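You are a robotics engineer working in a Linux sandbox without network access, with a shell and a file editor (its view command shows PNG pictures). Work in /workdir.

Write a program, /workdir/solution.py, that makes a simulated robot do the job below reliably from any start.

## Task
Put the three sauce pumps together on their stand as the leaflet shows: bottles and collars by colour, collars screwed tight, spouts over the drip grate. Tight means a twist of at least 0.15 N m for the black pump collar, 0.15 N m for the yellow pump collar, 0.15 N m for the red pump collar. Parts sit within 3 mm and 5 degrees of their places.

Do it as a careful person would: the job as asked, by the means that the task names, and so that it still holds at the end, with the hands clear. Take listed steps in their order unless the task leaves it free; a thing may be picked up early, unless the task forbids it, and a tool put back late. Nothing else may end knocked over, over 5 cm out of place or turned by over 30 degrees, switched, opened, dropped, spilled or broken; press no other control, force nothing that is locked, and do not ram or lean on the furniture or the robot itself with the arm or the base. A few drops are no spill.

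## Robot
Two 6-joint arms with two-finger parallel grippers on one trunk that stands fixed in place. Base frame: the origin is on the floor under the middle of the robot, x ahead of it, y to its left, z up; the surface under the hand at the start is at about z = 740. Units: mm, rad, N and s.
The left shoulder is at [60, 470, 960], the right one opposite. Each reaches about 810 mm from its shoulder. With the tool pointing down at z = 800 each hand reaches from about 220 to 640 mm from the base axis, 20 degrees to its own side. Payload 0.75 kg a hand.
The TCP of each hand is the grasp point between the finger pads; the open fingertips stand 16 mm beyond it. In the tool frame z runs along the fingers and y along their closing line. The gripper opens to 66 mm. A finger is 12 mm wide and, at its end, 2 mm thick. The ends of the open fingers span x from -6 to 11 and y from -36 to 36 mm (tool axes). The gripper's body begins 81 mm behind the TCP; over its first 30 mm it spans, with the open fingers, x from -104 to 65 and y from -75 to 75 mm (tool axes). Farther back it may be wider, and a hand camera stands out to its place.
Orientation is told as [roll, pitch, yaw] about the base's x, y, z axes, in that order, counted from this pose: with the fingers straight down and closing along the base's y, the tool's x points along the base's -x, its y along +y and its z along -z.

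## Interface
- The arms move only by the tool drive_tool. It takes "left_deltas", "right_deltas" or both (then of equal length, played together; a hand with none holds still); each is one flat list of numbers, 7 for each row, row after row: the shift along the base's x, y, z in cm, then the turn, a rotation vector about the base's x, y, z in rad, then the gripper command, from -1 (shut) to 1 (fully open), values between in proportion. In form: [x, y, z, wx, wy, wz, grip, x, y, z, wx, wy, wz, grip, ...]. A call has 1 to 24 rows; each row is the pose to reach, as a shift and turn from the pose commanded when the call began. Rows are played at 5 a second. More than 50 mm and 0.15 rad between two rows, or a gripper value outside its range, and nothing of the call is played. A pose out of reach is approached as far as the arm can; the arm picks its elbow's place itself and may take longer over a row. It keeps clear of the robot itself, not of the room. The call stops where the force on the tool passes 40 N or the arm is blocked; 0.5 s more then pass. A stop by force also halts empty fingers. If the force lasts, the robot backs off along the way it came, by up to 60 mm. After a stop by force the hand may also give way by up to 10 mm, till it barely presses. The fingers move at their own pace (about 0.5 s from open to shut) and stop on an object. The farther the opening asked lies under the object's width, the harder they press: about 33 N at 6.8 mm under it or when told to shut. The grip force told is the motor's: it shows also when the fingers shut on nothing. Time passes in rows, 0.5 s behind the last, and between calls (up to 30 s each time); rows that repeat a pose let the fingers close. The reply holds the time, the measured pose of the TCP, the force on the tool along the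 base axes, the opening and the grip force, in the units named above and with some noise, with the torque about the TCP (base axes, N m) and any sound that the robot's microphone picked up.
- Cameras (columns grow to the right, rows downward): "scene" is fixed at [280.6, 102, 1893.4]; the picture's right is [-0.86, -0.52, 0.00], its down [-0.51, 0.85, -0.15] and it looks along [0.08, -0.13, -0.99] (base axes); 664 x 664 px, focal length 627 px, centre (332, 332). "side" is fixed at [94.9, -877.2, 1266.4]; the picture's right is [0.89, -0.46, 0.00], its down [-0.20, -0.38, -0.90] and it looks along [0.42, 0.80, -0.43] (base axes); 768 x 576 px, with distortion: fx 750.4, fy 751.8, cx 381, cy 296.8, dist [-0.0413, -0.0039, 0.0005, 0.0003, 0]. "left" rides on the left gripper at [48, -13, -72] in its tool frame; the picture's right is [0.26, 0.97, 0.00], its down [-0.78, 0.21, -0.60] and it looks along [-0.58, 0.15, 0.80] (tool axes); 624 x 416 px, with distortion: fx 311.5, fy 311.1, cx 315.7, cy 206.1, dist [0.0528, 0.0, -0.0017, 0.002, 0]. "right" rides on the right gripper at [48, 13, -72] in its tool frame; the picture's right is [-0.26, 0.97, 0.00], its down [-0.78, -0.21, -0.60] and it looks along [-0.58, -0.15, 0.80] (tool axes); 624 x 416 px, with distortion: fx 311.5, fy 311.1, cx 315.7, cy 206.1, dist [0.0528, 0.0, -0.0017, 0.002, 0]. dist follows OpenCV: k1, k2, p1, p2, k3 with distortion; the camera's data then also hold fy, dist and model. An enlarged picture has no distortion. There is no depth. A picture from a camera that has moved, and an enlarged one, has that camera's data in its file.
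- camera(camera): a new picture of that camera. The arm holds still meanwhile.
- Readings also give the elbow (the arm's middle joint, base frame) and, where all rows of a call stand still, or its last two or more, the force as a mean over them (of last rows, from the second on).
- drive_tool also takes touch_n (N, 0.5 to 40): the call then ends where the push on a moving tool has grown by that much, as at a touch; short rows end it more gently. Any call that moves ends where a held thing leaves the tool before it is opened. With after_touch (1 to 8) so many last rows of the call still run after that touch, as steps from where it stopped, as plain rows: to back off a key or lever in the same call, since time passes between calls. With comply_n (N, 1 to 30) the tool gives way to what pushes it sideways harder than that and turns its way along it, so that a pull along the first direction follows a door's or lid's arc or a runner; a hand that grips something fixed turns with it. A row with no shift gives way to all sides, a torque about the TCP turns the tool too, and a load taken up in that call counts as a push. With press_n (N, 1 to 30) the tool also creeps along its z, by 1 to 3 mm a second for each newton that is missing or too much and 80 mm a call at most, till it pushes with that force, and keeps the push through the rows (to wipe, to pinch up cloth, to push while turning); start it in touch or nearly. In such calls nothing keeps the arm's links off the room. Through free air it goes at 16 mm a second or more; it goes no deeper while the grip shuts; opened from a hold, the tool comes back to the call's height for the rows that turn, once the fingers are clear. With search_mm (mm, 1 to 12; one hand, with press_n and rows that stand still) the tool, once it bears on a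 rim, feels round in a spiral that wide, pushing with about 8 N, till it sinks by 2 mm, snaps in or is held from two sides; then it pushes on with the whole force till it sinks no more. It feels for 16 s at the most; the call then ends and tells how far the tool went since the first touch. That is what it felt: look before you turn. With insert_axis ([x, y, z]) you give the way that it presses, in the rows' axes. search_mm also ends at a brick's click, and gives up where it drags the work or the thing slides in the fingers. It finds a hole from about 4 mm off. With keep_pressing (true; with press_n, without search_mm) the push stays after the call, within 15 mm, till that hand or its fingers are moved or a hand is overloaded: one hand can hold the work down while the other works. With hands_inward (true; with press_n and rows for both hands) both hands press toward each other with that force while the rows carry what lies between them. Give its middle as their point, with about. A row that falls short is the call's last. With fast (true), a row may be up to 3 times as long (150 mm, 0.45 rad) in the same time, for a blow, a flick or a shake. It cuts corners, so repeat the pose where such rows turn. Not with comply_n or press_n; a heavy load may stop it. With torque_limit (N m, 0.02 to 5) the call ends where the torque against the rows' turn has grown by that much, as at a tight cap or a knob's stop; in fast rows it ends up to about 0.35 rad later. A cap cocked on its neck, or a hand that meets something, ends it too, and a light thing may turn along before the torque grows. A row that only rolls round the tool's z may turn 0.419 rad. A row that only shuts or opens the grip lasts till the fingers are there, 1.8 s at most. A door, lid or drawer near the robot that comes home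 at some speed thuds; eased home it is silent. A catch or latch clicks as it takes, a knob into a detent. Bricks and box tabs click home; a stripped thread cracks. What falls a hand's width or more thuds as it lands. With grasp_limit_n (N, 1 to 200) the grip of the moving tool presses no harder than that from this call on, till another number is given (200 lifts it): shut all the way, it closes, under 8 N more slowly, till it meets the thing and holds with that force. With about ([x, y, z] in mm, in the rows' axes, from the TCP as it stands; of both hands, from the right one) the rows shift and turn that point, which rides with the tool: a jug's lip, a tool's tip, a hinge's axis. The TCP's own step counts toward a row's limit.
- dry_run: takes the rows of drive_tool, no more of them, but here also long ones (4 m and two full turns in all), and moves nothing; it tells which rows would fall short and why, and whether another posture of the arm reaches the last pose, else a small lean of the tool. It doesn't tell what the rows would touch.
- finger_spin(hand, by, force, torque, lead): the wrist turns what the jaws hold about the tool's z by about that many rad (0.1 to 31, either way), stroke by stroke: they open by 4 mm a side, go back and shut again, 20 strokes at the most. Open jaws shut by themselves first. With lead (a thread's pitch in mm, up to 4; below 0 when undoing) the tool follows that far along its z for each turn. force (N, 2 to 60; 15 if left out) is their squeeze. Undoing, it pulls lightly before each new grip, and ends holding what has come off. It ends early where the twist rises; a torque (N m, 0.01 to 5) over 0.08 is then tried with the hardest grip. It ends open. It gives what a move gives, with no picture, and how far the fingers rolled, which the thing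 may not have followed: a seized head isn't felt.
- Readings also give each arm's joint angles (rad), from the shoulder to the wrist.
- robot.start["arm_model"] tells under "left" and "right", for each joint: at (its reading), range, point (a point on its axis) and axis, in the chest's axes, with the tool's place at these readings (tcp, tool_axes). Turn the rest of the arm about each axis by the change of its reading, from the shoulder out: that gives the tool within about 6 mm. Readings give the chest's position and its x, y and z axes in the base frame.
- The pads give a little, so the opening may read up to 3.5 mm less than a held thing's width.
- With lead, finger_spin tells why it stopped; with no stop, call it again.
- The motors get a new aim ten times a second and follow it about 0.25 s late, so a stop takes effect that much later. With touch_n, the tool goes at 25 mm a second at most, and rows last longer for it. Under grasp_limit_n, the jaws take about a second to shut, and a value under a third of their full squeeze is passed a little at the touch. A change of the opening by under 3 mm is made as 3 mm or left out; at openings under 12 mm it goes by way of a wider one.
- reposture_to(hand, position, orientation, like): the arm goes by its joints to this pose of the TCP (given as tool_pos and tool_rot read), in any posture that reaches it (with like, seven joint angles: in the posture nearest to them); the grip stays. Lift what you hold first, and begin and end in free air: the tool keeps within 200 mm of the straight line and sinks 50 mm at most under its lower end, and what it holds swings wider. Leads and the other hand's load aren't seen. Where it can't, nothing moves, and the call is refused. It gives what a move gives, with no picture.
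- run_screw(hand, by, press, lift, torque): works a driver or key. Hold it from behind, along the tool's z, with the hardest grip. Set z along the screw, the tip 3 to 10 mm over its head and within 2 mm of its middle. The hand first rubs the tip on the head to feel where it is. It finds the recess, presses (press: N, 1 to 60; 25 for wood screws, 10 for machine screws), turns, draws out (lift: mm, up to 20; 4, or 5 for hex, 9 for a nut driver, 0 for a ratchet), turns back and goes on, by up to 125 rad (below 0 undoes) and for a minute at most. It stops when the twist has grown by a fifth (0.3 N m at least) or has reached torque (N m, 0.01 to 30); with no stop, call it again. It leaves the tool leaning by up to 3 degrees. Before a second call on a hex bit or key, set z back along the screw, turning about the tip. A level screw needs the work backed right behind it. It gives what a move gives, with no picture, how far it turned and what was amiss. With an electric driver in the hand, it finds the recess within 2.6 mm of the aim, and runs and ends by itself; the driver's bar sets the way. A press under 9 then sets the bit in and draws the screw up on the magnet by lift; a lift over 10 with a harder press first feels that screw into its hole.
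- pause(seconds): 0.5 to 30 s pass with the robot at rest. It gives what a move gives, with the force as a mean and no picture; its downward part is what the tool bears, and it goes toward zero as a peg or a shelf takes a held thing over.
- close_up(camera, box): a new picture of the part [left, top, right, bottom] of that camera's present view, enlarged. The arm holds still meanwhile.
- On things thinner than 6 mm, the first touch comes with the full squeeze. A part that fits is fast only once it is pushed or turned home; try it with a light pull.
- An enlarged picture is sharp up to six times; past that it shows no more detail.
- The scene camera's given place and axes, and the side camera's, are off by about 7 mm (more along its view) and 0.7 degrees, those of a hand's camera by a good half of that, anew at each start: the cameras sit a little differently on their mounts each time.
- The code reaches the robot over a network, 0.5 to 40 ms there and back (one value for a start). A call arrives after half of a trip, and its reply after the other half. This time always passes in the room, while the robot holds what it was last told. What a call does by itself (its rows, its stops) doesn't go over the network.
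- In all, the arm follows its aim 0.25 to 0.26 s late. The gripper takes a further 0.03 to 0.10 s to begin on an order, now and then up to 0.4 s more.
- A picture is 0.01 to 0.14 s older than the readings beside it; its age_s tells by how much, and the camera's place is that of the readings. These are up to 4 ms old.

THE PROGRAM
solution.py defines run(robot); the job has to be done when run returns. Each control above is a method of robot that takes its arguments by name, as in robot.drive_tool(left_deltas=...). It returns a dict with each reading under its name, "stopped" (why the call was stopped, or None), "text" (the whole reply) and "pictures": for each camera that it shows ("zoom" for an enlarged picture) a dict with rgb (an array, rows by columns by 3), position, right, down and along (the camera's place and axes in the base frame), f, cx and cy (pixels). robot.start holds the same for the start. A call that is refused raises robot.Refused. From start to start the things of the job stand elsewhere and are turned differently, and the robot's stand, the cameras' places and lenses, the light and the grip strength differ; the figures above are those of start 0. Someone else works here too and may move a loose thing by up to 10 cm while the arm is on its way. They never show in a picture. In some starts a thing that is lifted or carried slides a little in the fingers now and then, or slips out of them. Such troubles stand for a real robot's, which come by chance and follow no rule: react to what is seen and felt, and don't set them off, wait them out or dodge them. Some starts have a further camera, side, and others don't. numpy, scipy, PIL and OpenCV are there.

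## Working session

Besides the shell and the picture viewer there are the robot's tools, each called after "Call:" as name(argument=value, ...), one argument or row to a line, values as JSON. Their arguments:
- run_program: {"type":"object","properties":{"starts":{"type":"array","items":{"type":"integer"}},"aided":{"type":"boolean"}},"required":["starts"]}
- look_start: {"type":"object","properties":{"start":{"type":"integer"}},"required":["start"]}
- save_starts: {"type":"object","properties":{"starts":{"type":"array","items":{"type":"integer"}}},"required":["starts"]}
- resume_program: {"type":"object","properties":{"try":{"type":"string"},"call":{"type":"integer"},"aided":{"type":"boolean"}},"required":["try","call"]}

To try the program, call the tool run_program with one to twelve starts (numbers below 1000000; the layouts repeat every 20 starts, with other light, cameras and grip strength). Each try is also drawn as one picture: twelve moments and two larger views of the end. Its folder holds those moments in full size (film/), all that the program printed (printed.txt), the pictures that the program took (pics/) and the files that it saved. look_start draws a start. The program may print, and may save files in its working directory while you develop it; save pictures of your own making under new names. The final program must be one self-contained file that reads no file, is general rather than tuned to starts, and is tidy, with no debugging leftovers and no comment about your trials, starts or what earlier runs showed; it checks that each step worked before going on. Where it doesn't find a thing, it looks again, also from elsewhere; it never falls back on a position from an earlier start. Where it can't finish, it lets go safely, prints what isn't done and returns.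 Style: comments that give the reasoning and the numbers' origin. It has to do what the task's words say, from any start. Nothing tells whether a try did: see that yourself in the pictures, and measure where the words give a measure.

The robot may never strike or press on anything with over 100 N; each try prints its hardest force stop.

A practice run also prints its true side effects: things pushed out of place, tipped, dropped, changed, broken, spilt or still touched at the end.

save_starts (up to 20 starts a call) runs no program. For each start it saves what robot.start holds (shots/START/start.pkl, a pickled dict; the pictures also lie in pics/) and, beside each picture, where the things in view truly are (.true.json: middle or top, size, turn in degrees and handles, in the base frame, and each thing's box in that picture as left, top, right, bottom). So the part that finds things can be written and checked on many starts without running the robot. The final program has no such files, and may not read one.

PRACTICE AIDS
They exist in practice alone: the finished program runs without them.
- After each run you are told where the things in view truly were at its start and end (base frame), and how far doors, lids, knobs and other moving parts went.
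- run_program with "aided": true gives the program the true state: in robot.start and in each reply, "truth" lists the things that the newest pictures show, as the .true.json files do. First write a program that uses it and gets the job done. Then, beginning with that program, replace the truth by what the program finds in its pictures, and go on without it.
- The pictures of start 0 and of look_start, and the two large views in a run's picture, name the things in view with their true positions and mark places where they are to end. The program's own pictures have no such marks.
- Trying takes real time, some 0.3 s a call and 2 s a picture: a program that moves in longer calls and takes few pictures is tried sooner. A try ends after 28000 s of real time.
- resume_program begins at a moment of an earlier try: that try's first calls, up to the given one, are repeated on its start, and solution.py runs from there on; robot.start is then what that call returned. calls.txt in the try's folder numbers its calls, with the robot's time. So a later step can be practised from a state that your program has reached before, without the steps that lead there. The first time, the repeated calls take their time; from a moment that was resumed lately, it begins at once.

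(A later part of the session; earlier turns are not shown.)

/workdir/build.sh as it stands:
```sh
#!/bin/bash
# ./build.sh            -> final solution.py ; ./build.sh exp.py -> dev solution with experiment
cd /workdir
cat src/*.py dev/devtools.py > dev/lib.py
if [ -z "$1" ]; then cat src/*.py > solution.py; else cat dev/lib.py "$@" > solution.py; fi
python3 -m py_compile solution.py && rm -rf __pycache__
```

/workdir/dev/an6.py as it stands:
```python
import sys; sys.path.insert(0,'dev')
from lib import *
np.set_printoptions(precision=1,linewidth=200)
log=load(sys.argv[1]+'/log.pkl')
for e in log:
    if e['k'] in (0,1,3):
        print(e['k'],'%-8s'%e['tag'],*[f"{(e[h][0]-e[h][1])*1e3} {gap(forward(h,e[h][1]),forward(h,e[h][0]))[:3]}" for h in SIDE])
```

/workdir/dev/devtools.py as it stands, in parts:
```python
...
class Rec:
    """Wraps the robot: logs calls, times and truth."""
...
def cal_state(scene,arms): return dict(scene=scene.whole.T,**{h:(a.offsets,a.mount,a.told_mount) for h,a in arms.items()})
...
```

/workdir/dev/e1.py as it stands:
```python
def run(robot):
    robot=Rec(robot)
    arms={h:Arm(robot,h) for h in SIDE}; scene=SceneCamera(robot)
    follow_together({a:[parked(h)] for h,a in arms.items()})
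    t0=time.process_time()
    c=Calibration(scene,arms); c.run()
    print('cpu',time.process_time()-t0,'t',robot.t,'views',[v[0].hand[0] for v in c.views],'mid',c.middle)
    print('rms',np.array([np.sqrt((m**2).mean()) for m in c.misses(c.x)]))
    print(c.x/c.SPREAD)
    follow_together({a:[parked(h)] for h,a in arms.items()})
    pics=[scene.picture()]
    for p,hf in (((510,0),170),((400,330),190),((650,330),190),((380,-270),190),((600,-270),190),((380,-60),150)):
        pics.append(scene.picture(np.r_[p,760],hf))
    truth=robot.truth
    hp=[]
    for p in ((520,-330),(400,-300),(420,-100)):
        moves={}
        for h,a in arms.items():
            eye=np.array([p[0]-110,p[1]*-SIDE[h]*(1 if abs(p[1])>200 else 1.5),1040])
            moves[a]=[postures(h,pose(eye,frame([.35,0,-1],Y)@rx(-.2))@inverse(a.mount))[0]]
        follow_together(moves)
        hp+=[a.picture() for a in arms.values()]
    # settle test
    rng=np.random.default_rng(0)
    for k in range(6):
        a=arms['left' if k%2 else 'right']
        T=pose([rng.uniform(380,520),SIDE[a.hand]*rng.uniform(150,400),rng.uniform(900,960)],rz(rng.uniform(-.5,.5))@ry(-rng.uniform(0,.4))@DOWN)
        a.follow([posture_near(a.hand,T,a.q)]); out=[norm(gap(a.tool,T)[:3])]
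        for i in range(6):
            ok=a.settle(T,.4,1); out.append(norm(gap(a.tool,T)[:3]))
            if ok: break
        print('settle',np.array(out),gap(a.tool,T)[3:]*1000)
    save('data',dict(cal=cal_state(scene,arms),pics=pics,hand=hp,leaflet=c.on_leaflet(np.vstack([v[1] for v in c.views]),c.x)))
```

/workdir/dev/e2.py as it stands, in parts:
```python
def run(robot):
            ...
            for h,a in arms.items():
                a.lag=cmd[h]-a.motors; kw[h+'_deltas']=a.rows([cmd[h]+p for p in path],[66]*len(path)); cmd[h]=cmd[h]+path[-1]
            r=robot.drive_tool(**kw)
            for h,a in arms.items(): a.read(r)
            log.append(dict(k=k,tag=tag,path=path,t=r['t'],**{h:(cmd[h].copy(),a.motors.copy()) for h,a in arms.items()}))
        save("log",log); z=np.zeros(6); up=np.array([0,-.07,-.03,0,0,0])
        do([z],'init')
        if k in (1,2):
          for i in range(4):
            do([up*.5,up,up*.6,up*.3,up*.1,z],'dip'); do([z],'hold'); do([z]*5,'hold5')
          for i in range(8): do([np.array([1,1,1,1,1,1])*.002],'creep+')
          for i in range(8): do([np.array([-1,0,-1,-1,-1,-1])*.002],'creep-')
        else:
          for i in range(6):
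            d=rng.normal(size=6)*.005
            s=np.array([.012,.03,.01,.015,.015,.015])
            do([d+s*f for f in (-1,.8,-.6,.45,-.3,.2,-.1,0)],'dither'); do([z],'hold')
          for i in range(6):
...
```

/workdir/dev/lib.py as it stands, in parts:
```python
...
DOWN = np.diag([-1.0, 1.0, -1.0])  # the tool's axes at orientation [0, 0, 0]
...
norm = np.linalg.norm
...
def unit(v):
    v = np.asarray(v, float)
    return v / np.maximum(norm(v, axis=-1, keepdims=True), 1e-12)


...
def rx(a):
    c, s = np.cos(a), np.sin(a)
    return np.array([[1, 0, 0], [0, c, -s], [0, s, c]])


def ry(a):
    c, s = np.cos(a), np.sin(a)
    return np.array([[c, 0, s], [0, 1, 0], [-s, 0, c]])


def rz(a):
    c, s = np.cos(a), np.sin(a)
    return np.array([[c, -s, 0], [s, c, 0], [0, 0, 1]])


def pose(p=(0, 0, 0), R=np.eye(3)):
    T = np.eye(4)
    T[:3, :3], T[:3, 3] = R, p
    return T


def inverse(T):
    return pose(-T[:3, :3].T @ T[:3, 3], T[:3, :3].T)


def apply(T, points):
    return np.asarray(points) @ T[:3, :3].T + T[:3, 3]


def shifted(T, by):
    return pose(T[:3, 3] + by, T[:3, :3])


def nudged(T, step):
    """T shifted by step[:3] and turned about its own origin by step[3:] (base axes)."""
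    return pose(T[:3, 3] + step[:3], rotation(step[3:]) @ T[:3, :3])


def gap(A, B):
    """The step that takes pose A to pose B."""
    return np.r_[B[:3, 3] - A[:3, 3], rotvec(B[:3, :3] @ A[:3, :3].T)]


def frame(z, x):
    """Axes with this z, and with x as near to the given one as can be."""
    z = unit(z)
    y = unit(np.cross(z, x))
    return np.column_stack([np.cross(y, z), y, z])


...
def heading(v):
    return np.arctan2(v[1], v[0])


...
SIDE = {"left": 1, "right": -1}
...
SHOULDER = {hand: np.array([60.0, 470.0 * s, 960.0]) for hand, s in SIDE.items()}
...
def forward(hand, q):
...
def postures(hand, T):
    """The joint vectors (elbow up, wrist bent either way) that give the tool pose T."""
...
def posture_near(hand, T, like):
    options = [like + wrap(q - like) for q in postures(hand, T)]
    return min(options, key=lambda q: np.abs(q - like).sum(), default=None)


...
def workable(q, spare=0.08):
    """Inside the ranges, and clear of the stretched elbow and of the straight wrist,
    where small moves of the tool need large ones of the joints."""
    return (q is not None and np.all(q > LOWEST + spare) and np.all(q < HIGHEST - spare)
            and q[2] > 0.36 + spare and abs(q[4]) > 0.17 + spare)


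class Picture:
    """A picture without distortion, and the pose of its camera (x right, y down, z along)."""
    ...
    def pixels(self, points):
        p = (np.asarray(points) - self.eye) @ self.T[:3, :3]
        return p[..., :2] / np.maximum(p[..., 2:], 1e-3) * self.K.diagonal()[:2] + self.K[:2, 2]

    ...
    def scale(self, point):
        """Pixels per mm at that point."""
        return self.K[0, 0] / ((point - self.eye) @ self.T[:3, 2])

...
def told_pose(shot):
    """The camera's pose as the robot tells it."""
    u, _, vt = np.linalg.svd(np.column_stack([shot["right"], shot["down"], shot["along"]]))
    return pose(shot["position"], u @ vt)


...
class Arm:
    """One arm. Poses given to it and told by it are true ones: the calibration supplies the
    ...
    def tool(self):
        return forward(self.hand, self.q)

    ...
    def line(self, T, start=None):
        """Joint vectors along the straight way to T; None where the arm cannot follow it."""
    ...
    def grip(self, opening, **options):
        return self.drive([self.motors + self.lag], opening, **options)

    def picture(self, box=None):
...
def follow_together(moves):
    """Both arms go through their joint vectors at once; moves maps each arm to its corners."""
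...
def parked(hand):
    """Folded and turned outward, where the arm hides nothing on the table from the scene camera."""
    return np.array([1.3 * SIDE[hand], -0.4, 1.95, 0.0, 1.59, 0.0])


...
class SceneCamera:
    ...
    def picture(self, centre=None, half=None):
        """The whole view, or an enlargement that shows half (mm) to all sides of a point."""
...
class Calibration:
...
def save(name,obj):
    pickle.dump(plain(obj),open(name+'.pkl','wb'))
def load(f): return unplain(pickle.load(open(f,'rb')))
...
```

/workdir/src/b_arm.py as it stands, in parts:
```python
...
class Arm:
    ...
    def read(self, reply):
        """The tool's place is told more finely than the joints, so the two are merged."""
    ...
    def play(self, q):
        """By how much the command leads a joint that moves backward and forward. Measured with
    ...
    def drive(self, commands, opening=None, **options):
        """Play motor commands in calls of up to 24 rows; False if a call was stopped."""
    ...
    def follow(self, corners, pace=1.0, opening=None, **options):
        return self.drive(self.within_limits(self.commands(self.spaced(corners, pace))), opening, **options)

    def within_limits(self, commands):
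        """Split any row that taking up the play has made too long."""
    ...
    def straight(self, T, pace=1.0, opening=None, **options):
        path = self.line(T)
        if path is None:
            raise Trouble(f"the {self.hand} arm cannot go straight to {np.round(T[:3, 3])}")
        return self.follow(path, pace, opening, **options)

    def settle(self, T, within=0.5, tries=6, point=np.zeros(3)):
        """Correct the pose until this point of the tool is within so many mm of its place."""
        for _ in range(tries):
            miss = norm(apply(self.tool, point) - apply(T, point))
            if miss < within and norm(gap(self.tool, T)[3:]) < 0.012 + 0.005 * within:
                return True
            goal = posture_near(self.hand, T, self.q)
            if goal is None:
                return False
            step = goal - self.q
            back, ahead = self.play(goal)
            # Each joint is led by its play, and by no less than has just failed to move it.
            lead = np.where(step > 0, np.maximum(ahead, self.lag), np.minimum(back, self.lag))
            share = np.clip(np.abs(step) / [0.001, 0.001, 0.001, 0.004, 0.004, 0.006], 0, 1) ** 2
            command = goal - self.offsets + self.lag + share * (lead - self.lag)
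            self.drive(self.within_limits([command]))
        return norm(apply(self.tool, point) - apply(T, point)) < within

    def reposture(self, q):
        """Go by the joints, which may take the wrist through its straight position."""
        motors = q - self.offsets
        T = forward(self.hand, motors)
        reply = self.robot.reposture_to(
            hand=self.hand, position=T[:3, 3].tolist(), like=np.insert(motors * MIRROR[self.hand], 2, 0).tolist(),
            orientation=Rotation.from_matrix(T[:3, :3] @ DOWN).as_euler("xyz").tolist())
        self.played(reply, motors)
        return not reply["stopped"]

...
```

```bash
cd /workdir; python3 dev/an6.py runs/008_start5 | tr -s ' ' | head -56
```

```text
0 init [ 2.1 -11.2 -2.8 0.1 -2.7 1.9] [2.2 0.5 6.7] [ -2.8 2.2 -30.8 0.1 11.5 -5.2] [ 3.6 -0.2 7.9]
0 dither [ 0.6 -18.3 -0.8 -0. 2.9 4. ] [0.9 0.1 9.8] [ -0.4 -17.6 -12.1 -0.3 6.6 -2.7] [ 1.8 0.4 13.7]
0 hold [ 0.6 -18.4 -1.8 -0. 4.2 4. ] [ 1. 0.1 10.1] [ -0.3 -17.2 -13.1 -0.3 6.8 -2.6] [ 1.9 0.5 13.8]
0 dither [ -0. -14.1 -1.8 1.2 -4.5 -0.2] [ 2.3 -0.5 8. ] [ -0.5 -27.3 10.4 2.8 -9.8 -2.3] [ 1.3 0.9 12.6]
0 hold [ -0. -14.3 -1.9 1.2 -4.3 -0.2] [ 2.3 -0.5 8.1] [ -0.1 -26.6 8.9 0.8 -8.8 -2.1] [ 1.4 0.7 12.6]
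0 dither [ -0.7 -15.6 -3.1 1.3 2.2 -0.9] [ 1.4 -0.5 9.1] [ 0.4 -19. -7.7 -0.4 4. 1. ] [ 1.5 0.8 13.2]
0 hold [ -1.2 -15.9 -2.6 1.7 -4.4 -1.5] [ 2.5 -1. 9.1] [ 0.5 -18.9 -8.8 -0.4 5.1 1. ] [ 1.5 0.8 13.5]
0 dither [ -1.7 -18.8 -0.2 0.2 -8.5 -4. ] [ 2.7 -1.7 10. ] [ 1.2 -25.6 -11.4 1.8 5.5 -1.1] [ 1.8 1.9 18.2]
0 hold [ -1.7 -18.8 -0.2 0.2 -8.5 -4. ] [ 2.7 -1.7 10. ] [ 1.2 -25.7 -11.6 1.8 5.7 -1.1] [ 1.8 1.9 18.3]
0 dither [ -2.1 -13.4 -6.4 -1.5 -2.1 -3.5] [ 2.6 -2.3 8.8] [ 0. -16. -20. 2.7 7.5 -0.7] [ 2.7 1.7 15.1]
0 hold [ -2.2 -13.2 -6.4 -1. -1.6 -3.7] [ 2.5 -2.1 8.7] [ 0.1 -15.3 -21.8 2.7 8.3 -0.6] [ 2.8 1.8 15.2]
0 dither [ -2.1 -16. 0.6 -1.4 -4.2 -4.6] [ 1.4 -1.8 8.2] [ 0.2 -14.3 -15.9 1.2 1.6 -2. ] [ 3.1 1.7 12.9]
0 hold [ -2. -15.8 -0.4 -1.5 -3.3 -4.5] [ 1.5 -1.8 8.4] [ 0.2 -13.9 -16.6 1.2 2.2 -2. ] [ 3.1 1.7 12.9]
0 oneside [ 2.6 -3.9 -5.3 0.7 3.6 -0.4] [1.4 1.2 3.6] [ 2.5 -8.3 -2.3 0.3 1.5 3.1] [-0.1 1.6 5.4]
0 hold [ 2.4 -3.2 -9.3 0.9 4.9 -0.6] [2. 0.9 4.4] [ 2.5 -8.5 -2.6 0.3 1.8 3. ] [-0.1 1.6 5.6]
0 oneside [ 1.8 -2.4 -7.7 3.4 6.3 6.3] [1.4 1.3 3.5] [ 2.9 -10.8 -6.4 1.8 -1.9 2.8] [1.2 2.7 8.1]
0 hold [ 2. -8. -6.6 2.7 0.6 6.7] [2.6 0.9 6.1] [ 2.8 -11.2 -5.6 1.9 -2. 2.6] [1.1 2.6 8.1]
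0 oneside [ 3.3 -4.9 -8.3 -0. 8.8 4.3] [1.3 1.4 5. ] [ 5.6 -0.5 -11.9 -0.5 7.8 4.4] [-0.6 3.1 3.8]
0 hold [ 3.2 -4.7 -9.1 -0.1 9.2 4.2] [1.4 1.3 5.1] [ 5.2 -1.9 -10.4 0.4 6.1 4. ] [-0.4 3.2 4.2]
0 oneside [ 2.8 -6.1 0.8 1.1 3.1 5. ] [0.1 1.7 2.9] [ 2.1 -3.9 -14. 2.4 7.4 -0.7] [0.6 2.1 6.4]
0 hold [ 2.5 -5.9 -0.5 1.1 3.7 4.8] [0.3 1.5 3.2] [ 1.9 -3.8 -14.5 2.4 7.6 -0.9] [0.7 2. 6.5]
0 oneside [ 3.4 -6.6 1.7 0.9 0.1 4.8] [0.6 1.9 3. ] [ 5.3 1.9 -16.6 0.3 10. 3.9] [-0.3 3.3 3.9]
0 hold [ 3.3 -6.5 0.1 0.9 1.2 4.7] [0.8 1.8 3.4] [ 4.6 0.9 -15.7 1.6 9. 3.4] [-0.1 3.2 4.2]
0 oneside [ 4.5 -1.6 -9.6 3.7 8.1 2.4] [2. 2.6 3.6] [ 3.6 -1.5 -12.1 0.8 8.8 -0.5] [-0.3 2.3 4.5]
0 hold [ 4.3 -1.3 -11.5 3.7 9.4 2.2] [2.2 2.4 4. ] [ 2.8 -4.8 -10.6 0.6 5.7 -2.3] [0.4 2. 5.9]
1 init [ 0.1 -41. -2.4 2.5 -0.6 -10.2] [ 3.3 -0.4 20. ] [ 1.9 -40.9 1.8 -6.4 -1.4 2.7] [ 1.2 2.2 20. ]
1 dip [-0.1 -4. -1.7 -1. 2.1 -2.5] [ 0.2 -0.3 2.4] [ 2.7 -0.1 -4.5 12.3 3.8 -13.7] [-0.1 1.2 1. ]
1 hold [-0.3 -4.4 -2.7 -0.5 1.7 -2.8] [ 0.6 -0.4 2.9] [ 1.6 -0.7 -5.8 6.4 2.1 -13.1] [0.8 1.4 2. ]
1 hold5 [-0.7 -5.1 -3.4 -0.1 1.1 -3.3] [ 0.9 -0.6 3.4] [ 2. -0.4 -7.1 5.8 3.9 -11.4] [1.1 1.5 2.5]
1 dip [ 0. -3.3 -0.7 -0.6 -0.4 -2.5] [ 0.4 -0.2 1.8] [-1.6 -0.2 -1. -0.4 -3.6 -8.4] [0.6 0.2 0.5]
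1 hold [ 0. -3.5 -1. -0.3 -0.8 -2.6] [ 0.6 -0.2 2. ] [-1.7 -0.5 -1.8 0.1 -3.4 -9.3] [0.8 0.3 0.8]
1 hold5 [-0.1 -3.6 -2. -0.3 -0. -2.7] [ 0.7 -0.3 2.3] [-1.8 -0.8 -2.2 -0.9 -3.6 -7.6] [1. 0.4 1.3]
1 dip [-0.6 -1.7 0.5 1.1 -2.6 -3.7] [ 0.4 -0.2 0.7] [ -0.7 -2.4 4.4 -11.7 -1.7 12.5] [-0.2 -0.7 0.4]
1 hold [-0. -1.9 -0.5 -0.7 -2.1 -2.5] [ 0.6 -0.3 1.1] [ -1. -3.1 4.3 -13.6 -3. 12.3] [-0. -0.5 0.8]
1 hold5 [-0.3 -2.6 -0.5 -0.5 -2.2 -2.8] [ 0.6 -0.4 1.4] [ -1.6 -3.7 3.9 -15. -4.9 12.8] [ 0.3 -0.3 1.4]
1 dip [-0.3 -0.6 -0.2 0.6 -1.2 -3.2] [ 0.3 -0.1 0.4] [-1.3 -1.1 -0.4 3.4 -3. -2.9] [0.2 0.1 0.4]
1 hold [ 0.1 -2.4 -0.5 -0.7 -1.4 -2.3] [ 0.5 -0.2 1.3] [-1.6 -2.8 -0.3 3.5 -3.5 -3.8] [0.3 0.1 1.2]
1 hold5 [-0. -2.8 -1.2 -0.5 -1.3 -2.6] [ 0.7 -0.3 1.7] [-1.3 -2.9 -1.2 1.5 -2.3 -1.7] [0.6 0.2 1.8]
1 creep+ [ 1.7 -3.3 -1. 2.4 0.9 -1. ] [0.6 1.1 1.8] [ 0.3 -4.1 0.2 4.3 -1.1 -2. ] [-0.3 0.4 1.7]
1 creep+ [ 2.1 -3.6 -0.8 3.7 1.9 -0.3] [0.5 1.6 1.9] [ 2.1 -3.1 0.3 8.8 -0.2 -8.3] [-1. 0.9 0.9]
1 creep+ [ 3.4 -5.2 -0.8 2. -1. 0.6] [1.2 1.7 2.7] [ 1.9 -2.9 -1.1 -13.7 -1.1 10.3] [0.7 1.5 2.7]
1 creep+ [ 3.4 -4.8 -2.4 3.5 1.4 2.6] [1.3 1.9 3. ] [ 3.8 -3. -0.2 6.4 2.4 -7.6] [-1.1 1.2 1.2]
1 creep+ [ 3.1 -2.1 -3.8 1.2 4.7 4. ] [0.8 1.5 2. ] [ 3.9 -4.6 2.4 7.6 3.8 -8.8] [-1.7 0.5 1. ]
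1 creep+ [ 0.2 -4.4 -2.1 4.4 2.6 0.6] [0.6 0.8 2.6] [ 2.8 -4.6 3.3 -17.8 0.2 15.3] [-0.3 0.8 2.2]
1 creep+ [ 1.6 -1.9 -5.2 5.4 5.6 2.4] [1.1 1.5 2.3] [ 1.5 -3.7 5.1 -7. 1.7 3.3] [-1.1 -0.6 0.5]
1 creep+ [ 1.7 -7.6 -1.6 3.8 -2. 2.8] [1.7 1.1 4. ] [ 4.2 -0.4 1. -0.7 5.1 1.2] [-1.1 0.6 -0.1]
1 creep- [-0.5 -7.8 -3.6 1.8 -4.1 0.6] [ 2.4 -0.5 4.6] [ 1.8 -1. -0.4 -8.9 1.7 1. ] [0.3 0.7 1.2]
1 creep- [ -1.6 -10.8 -2.9 -1.8 -7.1 -1.1] [ 2.6 -1.9 5.8] [ -0. -2.1 -2.3 -21.1 0.1 15. ] [1.9 0.7 3.1]
1 creep- [ -2.1 -10.3 -5.5 -3.5 -1.9 -0.7] [ 2.2 -2.3 6.3] [ -1.9 -2.5 -4.6 -14.1 -4.1 12.4] [2.5 1.2 3.7]
1 creep- [ -3.1 -10.1 -8.3 -2.4 -2.9 -2.6] [ 3.1 -2.8 7. ] [-2.1 -3. -6.2 -9.6 -0.5 7.7] [2.8 0.7 4.2]
1 creep- [ -3.5 -11.2 -8.4 -3. -3. -4.5] [ 3.2 -3.2 7.6] [ -3.4 -3.9 -7.1 -12.6 -4.3 8.8] [3.5 1.1 5.1]
1 creep- [ -3.6 -9.8 -12.7 -3.4 2.9 -3.3] [ 3.2 -3.3 8.2] [ -4.8 -3.9 -8.4 -13.9 -7.3 7.4] [4.1 1.4 5.7]
1 creep- [ -6.1 -10.4 -13.4 -3.6 0.8 -6.4] [ 3.5 -4.6 8.6] [ -0.8 -3.5 -7.9 -14.9 -0.6 15.3] [3.2 1.7 5.4]
1 creep- [ -2.8 -11. -10.4 -6.4 -2.4 -5.7] [ 3.5 -3.6 8.1] [ -1.8 -3.9 -10. -12.6 -1.4 8.6] [3.9 1.8 6.2]
3 init [ -3.2 -37.3 1.2 -1. -6.8 -3.6] [ 1.2 -2.9 15.6] [ 1.6 -42. 2.2 -7.3 -3.4 3.5] [ 0.4 3. 21.1]
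3 dither [ -2.4 -22.7 -2.4 3.7 -4.7 -5.6] [ 1.8 -2. 10.4] [ -1.7 -23. -7.2 -2.1 2.4 -0. ] [ 2.9 1.5 14.9]
```

```bash
cd /workdir; python3 - <<'E'
s=open('src/b_arm.py').read()
a=s.index('    def settle('); b=s.index('    def reposture(')
s=s[:a]+'''    def settle(self, T, within=0.6, tries=5, point=np.zeros(3)):
        """Correct the pose until this point of the tool is within so many mm of its place (three
        times that in height). Small corrections are lost in the joints' play, so each one backs
        off by the play and comes in from the same side; what is left then is the same each
        time, and is taken off the next command."""
        goal = posture_near(self.hand, T, self.q)
        if goal is None:
            return False
        back, ahead = self.play(goal)
        for attempt in range(tries + 1):
            miss = gap(self.tool, T)
            if norm((apply(T, point) - apply(self.tool, point)) / [1, 1, 3]) < within and norm(miss[3:]) < 0.02:
                return True
            if attempt == tries:
                return False
            if attempt == 0:
                aim = forward(self.hand, goal - self.offsets + ahead)
            else:
                aim = nudged(aim, miss * ([0.8] * 3 + [0.4] * 3))
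            command = posture_near(self.hand, aim, goal - self.offsets)
            if command is None:
                return False
            self.drive(self.within_limits([command + 1.2 * (back - ahead) * share for share in (1, 1, 0.6, 0.3, 0.1, 0)]))

'''+s[b:]
open('src/b_arm.py','w').write(s)
s=open('dev/e1.py').read()
a=s.index("        a.follow([posture_near"); b=s.index("    save('data'")
s=s[:a]+'''        a.follow([posture_near(a.hand,T,a.q)]); out=[gap(a.tool,T)[:3]]
        d=a.drive
        def dd(*x,**k):
            r=d(*x,**k); out.append(gap(a.tool,T)[:3]); return r
        a.drive=dd
        a.settle(T,.01,4); T=shifted(T,-12*Z); a.straight(T,.1); del a.drive
        print('settle',*[o.round(1) for o in out],file=open('settle.txt','a'))
'''+s[b:]
s=s.replace("    print('rms'","    #print('rms'").replace("    print(c.x/","    #print(c.x/").replace("range(6):\n        a=","range(4):\n        a=")
open('dev/e1.py','w').write(s)
E
./build.sh dev/e1.py
```

```text
(no output)
```

Call:
run_program(
  starts=[0,13,6],
)

```text
start 0: the program ran to its end; ended at 95 s after 67 calls; force stops 0; side effects: none; picture: runs/009_start0/film.png
truly, at the start (base frame, mm): sauce stand middle [502.0, 7.0, 757.0], turned -91.0 degrees; black sauce bottle middle [572.0, 291.0, 799.0], turned -92.0 degrees; pump barrel middle [642.0, -202.0, 754.0], turned -56.0 degrees; pump spring middle [430.0, -352.0, 759.0], turned -127.0 degrees; pump head middle [379.0, -163.0, 752.0], turned -61.0 degrees; yellow sauce bottle middle [664.0, 252.0, 795.0], turned -102.0 degrees; pump barrel middle [623.0, -329.0, 757.0], turned -71.0 degrees; pump spring middle [280.0, -244.0, 746.0], turned -83.0 degrees; pump head middle [312.0, -326.0, 752.0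], turned 69.0 degrees; red sauce bottle middle [599.0, 379.0, 799.0], turned 132.0 degrees; pump barrel middle [612.0, -424.0, 758.0], turned 17.0 degrees; pump spring middle [324.0, -268.0, 759.0], turned -80.0 degrees; pump head middle [448.0, -262.0, 755.0], turned 173.0 degrees; drip gutter middle [429.0, 344.0, 756.0], turned 91.0 degrees; drip grate middle [351.0, 300.0, 758.0], turned -92.0 degrees; black pump collar middle [491.0, 181.0, 760.0], turned -15.0 degrees
truly, at the end (base frame, mm): sauce stand middle [502.0, 7.0, 757.0], turned -91.0 degrees; black sauce bottle middle [572.0, 291.0, 799.0], turned -92.0 degrees; pump barrel middle [642.0, -202.0, 754.0], turned -56.0 degrees; pump spring middle [430.0, -352.0, 759.0], turned -127.0 degrees; pump head middle [379.0, -163.0, 752.0], turned -61.0 degrees; yellow sauce bottle middle [664.0, 252.0, 795.0], turned -102.0 degrees; pump barrel middle [623.0, -329.0, 757.0], turned -71.0 degrees; pump spring middle [280.0, -244.0, 746.0], turned -83.0 degrees; pump head middle [312.0, -326.0, 752.0], turned 69.0 degrees; red sauce bottle middle [599.0, 379.0, 799.0], turned 132.0 degrees; pump barrel middle [612.0, -424.0, 758.0], turned 17.0 degrees; pump spring middle [324.0, -268.0, 759.0], turned -80.0 degrees; pump head middle [448.0, -262.0, 755.0], turned 173.0 degrees; drip gutter middle [429.0, 344.0, 756.0], turned 91.0 degrees; drip grate middle [351.0, 300.0, 758.0], turned -92.0 degrees; black pump collar middle [491.0, 181.0, 760.0], turned -15.0 degrees
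cpu 4.546766669 t 34.9 views ['l', 'r', 'l', 'r', 'l', 'r', 'l', 'r', 'l', 'r', 'r', 'l', 'r'] mid [ 844.89 -100.57  840.  ]

start 13: the program ran to its end; ended at 94 s after 66 calls; force stops 0; side effects: none; picture: runs/009_start13/film.png
truly, at the start (base frame, mm): sauce stand middle [531.0, 98.0, 757.0], turned -92.0 degrees; black sauce bottle middle [701.0, 349.0, 795.0], turned 72.0 degrees; pump barrel middle [625.0, -129.0, 794.0], turned 164.0 degrees; pump spring middle [416.0, -86.0, 759.0], turned -179.0 degrees; pump head middle [537.0, -276.0, 759.0], turned 61.0 degrees; yellow sauce bottle middle [659.0, 192.0, 767.0], turned -95.0 degrees; pump barrel middle [671.0, -122.0, 752.0], turned 86.0 degrees; pump spring middle [360.0, -284.0, 759.0], turned -145.0 degrees; pump head middle [459.0, -237.0, 755.0], turned 1.0 degrees; red sauce bottle middle [615.0, 504.0, 799.0], turned -27.0 degrees; pump barrel middle [709.0, -269.0, 749.0], turned 5.0 degrees; pump spring middle [453.0, -170.0, 759.0], turned 160.0 degrees; pump head middle [373.0, -213.0, 753.0], turned -74.0 degrees; drip gutter middle [456.0, 441.0, 756.0], turned 93.0 degrees; drip grate middle [393.0, 390.0, 758.0], turned -90.0 degrees; black pump collar middle [519.0, 328.0, 760.0], turned 30.0 degrees
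truly, at the end (base frame, mm): sauce stand middle [531.0, 98.0, 757.0], turned -92.0 degrees; black sauce bottle middle [701.0, 349.0, 795.0], turned 72.0 degrees; pump barrel middle [625.0, -129.0, 794.0], turned 164.0 degrees; pump spring middle [416.0, -86.0, 759.0], turned -179.0 degrees; pump head middle [537.0, -276.0, 759.0], turned 61.0 degrees; yellow sauce bottle middle [659.0, 192.0, 767.0], turned -95.0 degrees; pump barrel middle [671.0, -122.0, 752.0], turned 86.0 degrees; pump spring middle [360.0, -284.0, 759.0], turned -145.0 degrees; pump head middle [459.0, -237.0, 755.0], turned 1.0 degrees; red sauce bottle middle [615.0, 504.0, 799.0], turned -27.0 degrees; pump barrel middle [709.0, -269.0, 749.0], turned 5.0 degrees; pump spring middle [453.0, -170.0, 759.0], turned 160.0 degrees; pump head middle [373.0, -213.0, 753.0], turned -74.0 degrees; drip gutter middle [456.0, 441.0, 756.0], turned 93.0 degrees; drip grate middle [393.0, 390.0, 758.0], turned -90.0 degrees; black pump collar middle [519.0, 328.0, 760.0], turned 30.0 degrees
cpu 4.925094695 t 34.2 views ['l', 'r', 'l', 'r', 'l', 'r', 'l', 'r', 'l', 'r', 'l', 'l', 'r'] mid [852.37  88.88 840.  ]

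start 6: the program ran to its end; ended at 90 s after 64 calls; force stops 0; side effects: none; picture: runs/009_start6/film.png
truly, at the start (base frame, mm): sauce stand middle [476.0, -9.0, 757.0], turned 18.0 degrees; black sauce bottle middle [564.0, 300.0, 799.0], turned -93.0 degrees; pump barrel middle [643.0, -316.0, 755.0], turned 35.0 degrees; pump spring middle [461.0, -159.0, 751.0], turned 125.0 degrees; pump head middle [338.0, -424.0, 753.0], turned -8.0 degrees; yellow sauce bottle middle [613.0, 208.0, 799.0], turned -128.0 degrees; pump barrel middle [607.0, -238.0, 757.0], turned 16.0 degrees; pump spring middle [292.0, -282.0, 751.0], turned -80.0 degrees; pump head middle [455.0, -310.0, 777.0], turned -90.0 degrees; red sauce bottle middle [653.0, 334.0, 795.0], turned -114.0 degrees; pump barrel middle [571.0, -336.0, 782.0], turned 68.0 degrees; pump spring middle [409.0, -351.0, 759.0], turned -50.0 degrees; pump head middle [455.0, -395.0, 777.0], turned -90.0 degrees; drip gutter middle [409.0, 309.0, 756.0], turned -93.0 degrees; drip grate middle [343.0, 313.0, 758.0], turned -93.0 degrees; black pump collar middle [496.0, 202.0, 760.0], turned 85.0 degrees
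truly, at the end (base frame, mm): sauce stand middle [476.0, -9.0, 757.0], turned 18.0 degrees; black sauce bottle middle [564.0, 300.0, 799.0], turned -93.0 degrees; pump barrel middle [643.0, -316.0, 755.0], turned 35.0 degrees; pump spring middle [461.0, -159.0, 751.0], turned 125.0 degrees; pump head middle [338.0, -424.0, 753.0], turned -8.0 degrees; yellow sauce bottle middle [613.0, 208.0, 799.0], turned -128.0 degrees; pump barrel middle [607.0, -238.0, 757.0], turned 16.0 degrees; pump spring middle [292.0, -282.0, 751.0], turned -80.0 degrees; pump head middle [455.0, -310.0, 777.0], turned -90.0 degrees; red sauce bottle middle [653.0, 334.0, 795.0], turned -114.0 degrees; pump barrel middle [571.0, -336.0, 782.0], turned 68.0 degrees; pump spring middle [409.0, -351.0, 759.0], turned -50.0 degrees; pump head middle [455.0, -395.0, 777.0], turned -90.0 degrees; drip gutter middle [409.0, 309.0, 756.0], turned -93.0 degrees; drip grate middle [343.0, 313.0, 758.0], turned -93.0 degrees; black pump collar middle [496.0, 202.0, 760.0], turned 85.0 degrees
cpu 4.257761331 t 32.5 views ['l', 'r', 'l', 'r', 'l', 'r', 'l', 'r', 'l', 'r', 'l', 'r'] mid [824.27 -54.14 840.  ]
```

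```bash
cd /workdir; cat runs/009*/settle.txt
```

```text
settle [ 0.2 -0.4 -5.3] [ 1.  -0.4 -3.8] [ 0.5 -0.4 -1.1] [ 0.7  0.6 -0.5] [-0.4 -0.5  0.1] [ 1.2 -1.4 -3.4]
settle [-2.4 -1.  -3.2] [-2.  -2.1 -1.9] [-1.  -0.9  0.1] [-0.7  0.1 -0.7] [ 0.1  0.6 -0.2] [-2.7 -1.7 -2.4]
settle [ 0.6 -0.9 -3. ] [ 0.9 -1.  -2.8] [1.  0.4 0.8] [-0.1  0.3 -1.7] [ 0.2  0.5 -0.9] [ 0.5 -0.1 -2.3]
settle [-2.8 -0.9 -2.2] [-1.7 -2.3 -2. ] [-0.6 -0.4 -0.6] [-1.1 -0.6 -1. ] [ 0.6  0.4 -0.2] [-2.7  0.2 -3.8]
settle [-3.9  2.5 -0.4] [-3.3  2.3 -0.2] [-0.9  0.2  0.9] [0.6 0.1 0.5] [0.7 0.1 0.7] [-1.8 -1.   0.6]
settle [-1.9 -6.4  1.9] [-0.9 -5.7  4.8] [ 1.1 -2.4  4.4] [-0.8 -0.8 -0.4] [-0.7  1.2 -1. ] [0.6 0.2 4.6]
settle [-2.7  2.4  1.5] [-1.6  2.2  1.9] [-0.8  0.3  2.4] [-0.   1.3 -1.9] [-0.4 -0.1  0.4] [-0.9 -1.6 -3.9]
settle [-3.1 -3.4  4.3] [-1.5 -5.2  3.8] [ 2.1 -1.3  2.1] [ 0.9 -2.3  0.9] [-0.3  1.5  0.4] [-0.7 -0.9  3.3]
settle [ 0.4 -0.  -3.3] [ 1.2 -0.4 -2.9] [0.5 1.2 0.7] [-1.4 -1.5 -3.6] [ 0.6 -0.9  0.6] [-1.5  1.1 -5.3]
settle [-0.6  0.2 -7.2] [ 0.1 -0.7 -4.1] [-0.6  0.2 -1.5] [-1.  -0.7 -0.4] [ 0.1  0.3 -0.3] [-1.5 -0.2 -4.9]
settle [ 1.6 -1.3 -2.6] [ 0.9 -1.3 -2.8] [ 0.2 -0.  -2.5] [0.2 1.3 2.3] [-0.7 -0.4  1. ] [ 0.7 -0.   0.3]
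settle [-2.5  1.9 -6.6] [-1.1 -1.  -6.8] [ 0.2 -0.3 -1.1] [-0.5  0.1  0.2] [-0.2  0.7 -0.5] [-1.9 -0.7 -6.9]
```

```bash
cd /workdir; cat > dev/v1.py <<'E'
import sys; sys.path.insert(0,'dev')
from lib import *
def grid(ims,cols,name='a',size=None):
    ims=[cv2.resize(i,size,interpolation=cv2.INTER_AREA) if size else i for i in ims]
    h=max(i.shape[0] for i in ims); w=max(i.shape[1] for i in ims)
    out=np.zeros((h*((len(ims)+cols-1)//cols),w*cols,3),np.uint8)
    for k,i in enumerate(ims): out[k//cols*h:k//cols*h+i.shape[0],k%cols*w:k%cols*w+i.shape[1]]=i
    cv2.imwrite(f'/workdir/pics/{name}.png',out[:,:,::-1])
E
python3 - <<'E'
import sys; sys.path.insert(0,'/workdir/dev')
from v1 import *
d=load('/workdir/runs/009_start13/data.pkl'); e=load('/workdir/runs/009_start6/data.pkl')
grid([d['pics'][0].rgb,d['pics'][5].rgb,e['pics'][4].rgb,e['pics'][1].rgb],2)
print(d['leaflet'].min(0),d['leaflet'].max(0))
E
```

```text
[ 722.25 -107.85  743.91] [ 870.06  288.24 1000.94]
```

View /workdir/pics/a.png

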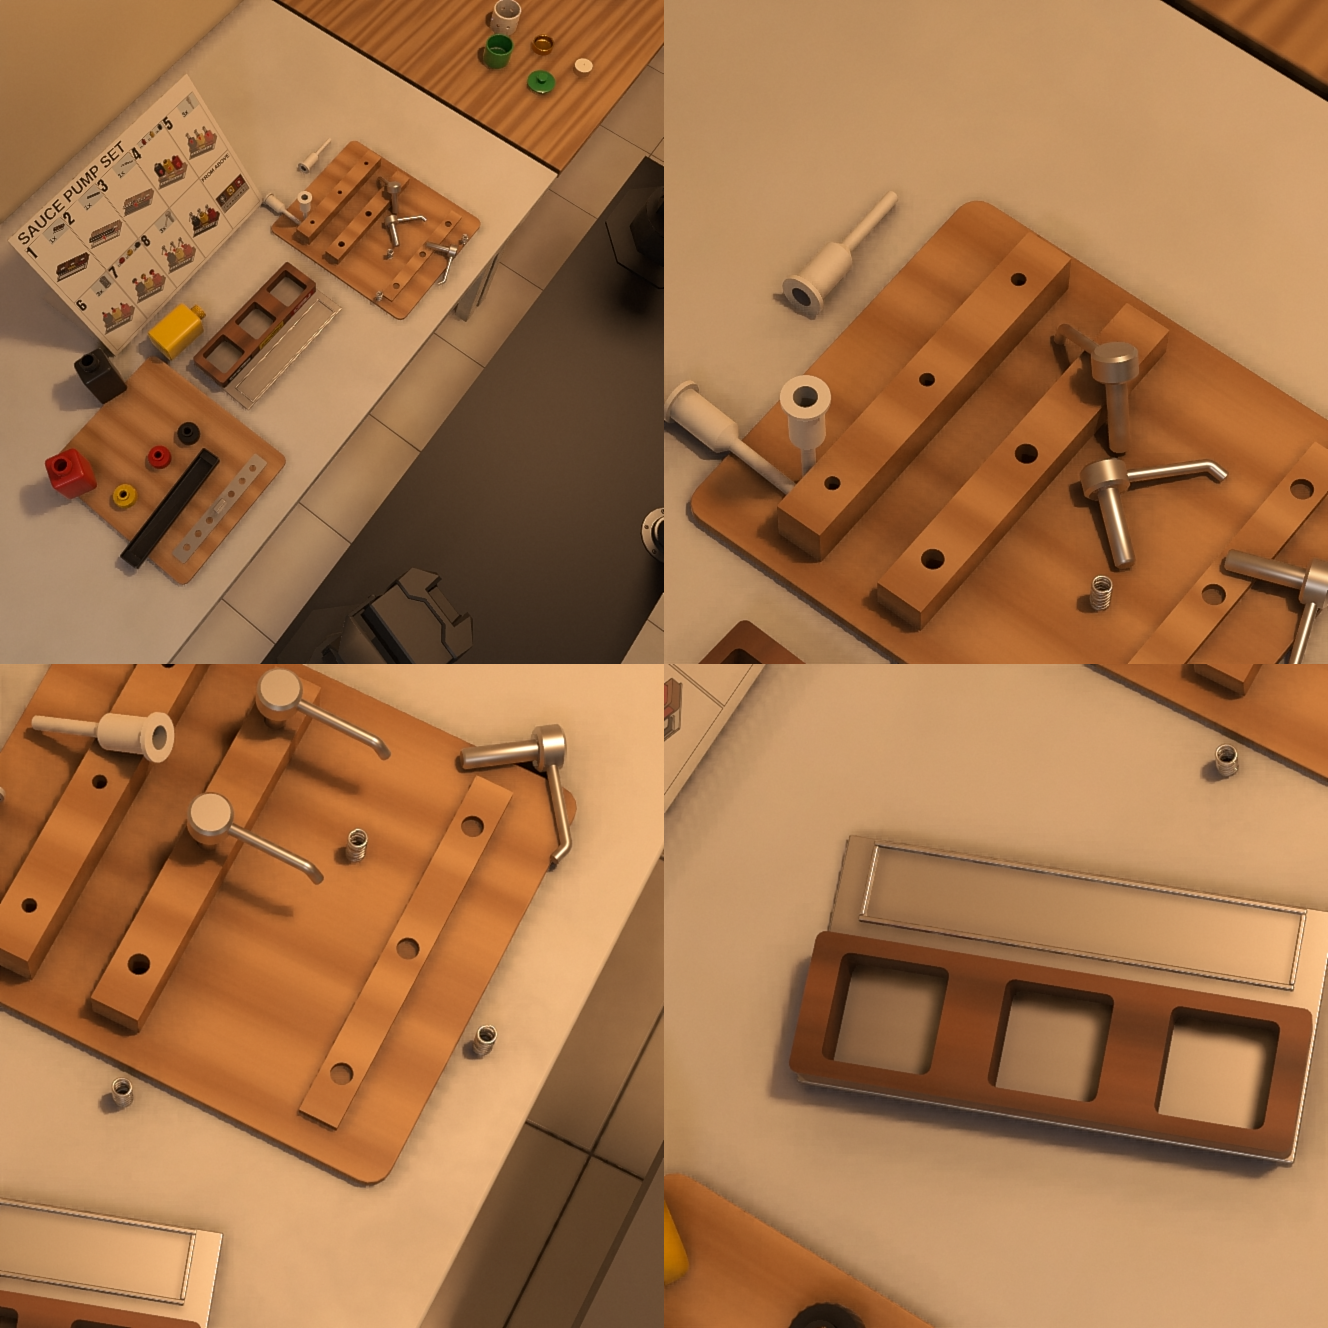

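```bash
cd /workdir
cat > dev/e3.py <<'E'
def run(robot):
    robot=Rec(robot)
    arms={h:Arm(robot,h) for h in SIDE}; scene=SceneCamera(robot)
    for h,a in arms.items(): a.reposture(parked(h))
    c=Calibration(scene,arms); c.run()
    follow_together({a:[parked(h)] for h,a in arms.items()})
    side=Picture(robot.start['pictures']['side'],told_pose(robot.start['pictures']['side']))
    def box(P,p,half):
        r=max(half*P.scale(p),P.size[1]/12); u=P.pixels(p); r=np.array([r*P.size[0]/P.size[1],r])
        u=np.clip(u,r,P.size-r); return [float(v) for v in np.r_[u-r,u+r]]
    def sidepic(p,half): return Picture(robot.close_up(camera='side',box=box(side,p,half))['pictures']['zoom'],side.T)
    things={'stand':((531,98,757),120),'ybot':((659,192,767),60),'kbot':((701,349,795),65),'rbot':((615,504,799),65),'barrel':((625,-129,794),55),'barrel2':((709,-269,749),55),
      'head':((459,-237,755),55),'spring':((453,-170,759),25),'kcol':((519,328,760),30),'gutter':((456,441,756),100),'grate':((393,390,758),100),'rack':((520,-220,760),160)}
    out={k:[] for k in things}
    for k,(p,half) in things.items():
        p=np.array(p,float); out[k]+=[scene.picture(p,half*1.2),sidepic(p,half)]
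    for k,(p,half) in things.items():
        p=np.array(p,float); a=arms['left' if p[1]>0 else 'right']; az0=heading(p-SHOULDER[a.hand])
        for daz,tilt in ((0,.15),(.9,.8),(-.9,.8)):
            for t in np.arange(tilt,1.2,.1):
                d=rz(az0+daz)@ry(-t)@-Z; done=False
                for dist in np.arange(max(170,2.2*half),500,15):
                    T=pose(p-d*dist,frame(d,rz(az0+daz)@Y)@rx(-.3))@inverse(a.mount)
                    if T[2,3]>(900 if a.hand=='left' else 880) and T[0,3]<670: done=True; break
                q=postures(a.hand,T)
                if done and q and workable(q[0]): break
            else: continue
            a.follow([q[0]]); a.grip(66)
            P=Picture(robot.start['pictures'][a.hand],a.tool@a.mount)
            out[k].append(a.picture(box(P,p,half)))
        if k in ('rbot','kcol','grate','spring','rack'): a.follow([parked(a.hand)])
    g=[]
    a=arms['right']; p=np.array([330,-480,930.])
    v=unit(p-side.eye); dn=unit(-Z+v*(v@Z))
    for R in (frame(dn,v),frame(dn,np.cross(v,dn)),frame(dn,-np.cross(v,dn))):
        q=[q for q in postures('right',pose(p,R)) if workable(q)]
        if not q: continue
        a.reposture(q[0])
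        for w in (66,0):
            a.grip(w); P=sidepic(p-dn*60,120); P.tool=a.tool; P.width=a.width; g.append(P)
            P=sidepic(p-dn*10,40); P.tool=a.tool; P.width=a.width; g.append(P)
    f=[]
    for h,a in arms.items():
        a.reposture(postures(h,pose([450,SIDE[h]*250,1000],ry(-.9)@DOWN))[0])
        for w in (66,40,20,0):
            a.grip(w); a.grip(w); f.append(a.picture())
    save('data',dict(cal=cal_state(scene,arms),out=out,g=g,f=f))
E
./build.sh dev/e3.py
```

```text
(no output)
```

Call:
run_program(
  starts=[13],
)

```text
start 13: the program ran to its end; ended at 274 s after 216 calls; force stops 0; side effects: none; picture: runs/010_start13/film.png
truly, at the start (base frame, mm): sauce stand middle [531.0, 98.0, 757.0], turned -92.0 degrees; black sauce bottle middle [701.0, 349.0, 795.0], turned 72.0 degrees; pump barrel middle [625.0, -129.0, 794.0], turned 164.0 degrees; pump spring middle [416.0, -86.0, 759.0], turned -179.0 degrees; pump head middle [537.0, -276.0, 759.0], turned 61.0 degrees; yellow sauce bottle middle [659.0, 192.0, 767.0], turned -95.0 degrees; pump barrel middle [671.0, -122.0, 752.0], turned 86.0 degrees; pump spring middle [360.0, -284.0, 759.0], turned -145.0 degrees; pump head middle [459.0, -237.0, 755.0], turned 1.0 degrees; red sauce bottle middle [615.0, 504.0, 799.0], turned -27.0 degrees; pump barrel middle [709.0, -269.0, 749.0], turned 5.0 degrees; pump spring middle [453.0, -170.0, 759.0], turned 160.0 degrees; pump head middle [373.0, -213.0, 753.0], turned -74.0 degrees; drip gutter middle [456.0, 441.0, 756.0], turned 93.0 degrees; drip grate middle [393.0, 390.0, 758.0], turned -90.0 degrees; black pump collar middle [519.0, 328.0, 760.0], turned 30.0 degrees
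truly, at the end (base frame, mm): sauce stand middle [531.0, 98.0, 757.0], turned -92.0 degrees; black sauce bottle middle [701.0, 349.0, 795.0], turned 72.0 degrees; pump barrel middle [625.0, -129.0, 794.0], turned 164.0 degrees; pump spring middle [416.0, -86.0, 759.0], turned -179.0 degrees; pump head middle [537.0, -276.0, 759.0], turned 61.0 degrees; yellow sauce bottle middle [659.0, 192.0, 767.0], turned -95.0 degrees; pump barrel middle [671.0, -122.0, 752.0], turned 86.0 degrees; pump spring middle [360.0, -284.0, 759.0], turned -145.0 degrees; pump head middle [459.0, -237.0, 755.0], turned 1.0 degrees; red sauce bottle middle [615.0, 504.0, 799.0], turned -27.0 degrees; pump barrel middle [709.0, -269.0, 749.0], turned 5.0 degrees; pump spring middle [453.0, -170.0, 759.0], turned 160.0 degrees; pump head middle [373.0, -213.0, 753.0], turned -74.0 degrees; drip gutter middle [456.0, 441.0, 756.0], turned 93.0 degrees; drip grate middle [393.0, 390.0, 758.0], turned -90.0 degrees; black pump collar middle [519.0, 328.0, 760.0], turned 30.0 degrees
```

```bash
cd /workdir; python3 - <<'E'
import sys; sys.path.insert(0,'/workdir/dev')
from v1 import *
d=load('/workdir/runs/010_start13/data.pkl'); o=d['out']
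print({k:len(v) for k,v in o.items()},len(d['g']))
grid([o['ybot'][2].rgb,o['rbot'][3].rgb,o['barrel2'][2].rgb,o['head'][2].rgb,o['spring'][3].rgb,o['kcol'][3].rgb],2,'a')
grid([o['gutter'][1].rgb,o['grate'][1].rgb,o['gutter'][2].rgb,o['grate'][2].rgb,o['stand'][2].rgb,o['barrel'][1].rgb],2,'b',(624,440))
# gripper: rectify on the plane through the tool axis
ims=[]
for P in d['g'][0::4]+d['g'][2:7:4]:
    v=unit(P.tool[:3,3]-P.eye); u=P.tool[:3,0] if abs(P.tool[:3,0]@v)<.5 else P.tool[:3,1]
    s=2.2; a,b=np.meshgrid(np.arange(-120*s,120*s)/s,np.arange(-170*s,30*s)/s)
    px=P.pixels(P.tool[:3,3]+a[...,None]*u+b[...,None]*P.tool[:3,2]).astype(np.float32)
    im=cv2.remap(P.rgb,px,None,cv2.INTER_CUBIC); im=(255*(im/255.)**.55).astype(np.uint8)
    for t in range(-120,121,20): cv2.line(im,(int((t+120)*s),0),(int((t+120)*s),1000),(0,255,255) if t==0 else (0,120,255),1); cv2.putText(im,str(t),(int((t+120)*s),10),0,.35,(255,255,255))
    for t in range(-160,21,20): cv2.line(im,(0,int((t+170)*s)),(1000,int((t+170)*s)),(0,255,255) if t==0 else (0,120,255),1); cv2.putText(im,str(t),(0,int((t+170)*s)),0,.35,(255,255,255))
    cv2.putText(im,'x' if abs(P.tool[:3,0]@v)<.5 else 'y',(500,30),0,1,(255,255,255)); ims.append(im)
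grid(ims[:2]+ims[-2:],2,'c')
E
```

```text
{'stand': 5, 'ybot': 5, 'kbot': 5, 'rbot': 5, 'barrel': 5, 'barrel2': 5, 'head': 5, 'spring': 5, 'kcol': 5, 'gutter': 5, 'grate': 5, 'rack': 5} 12
```

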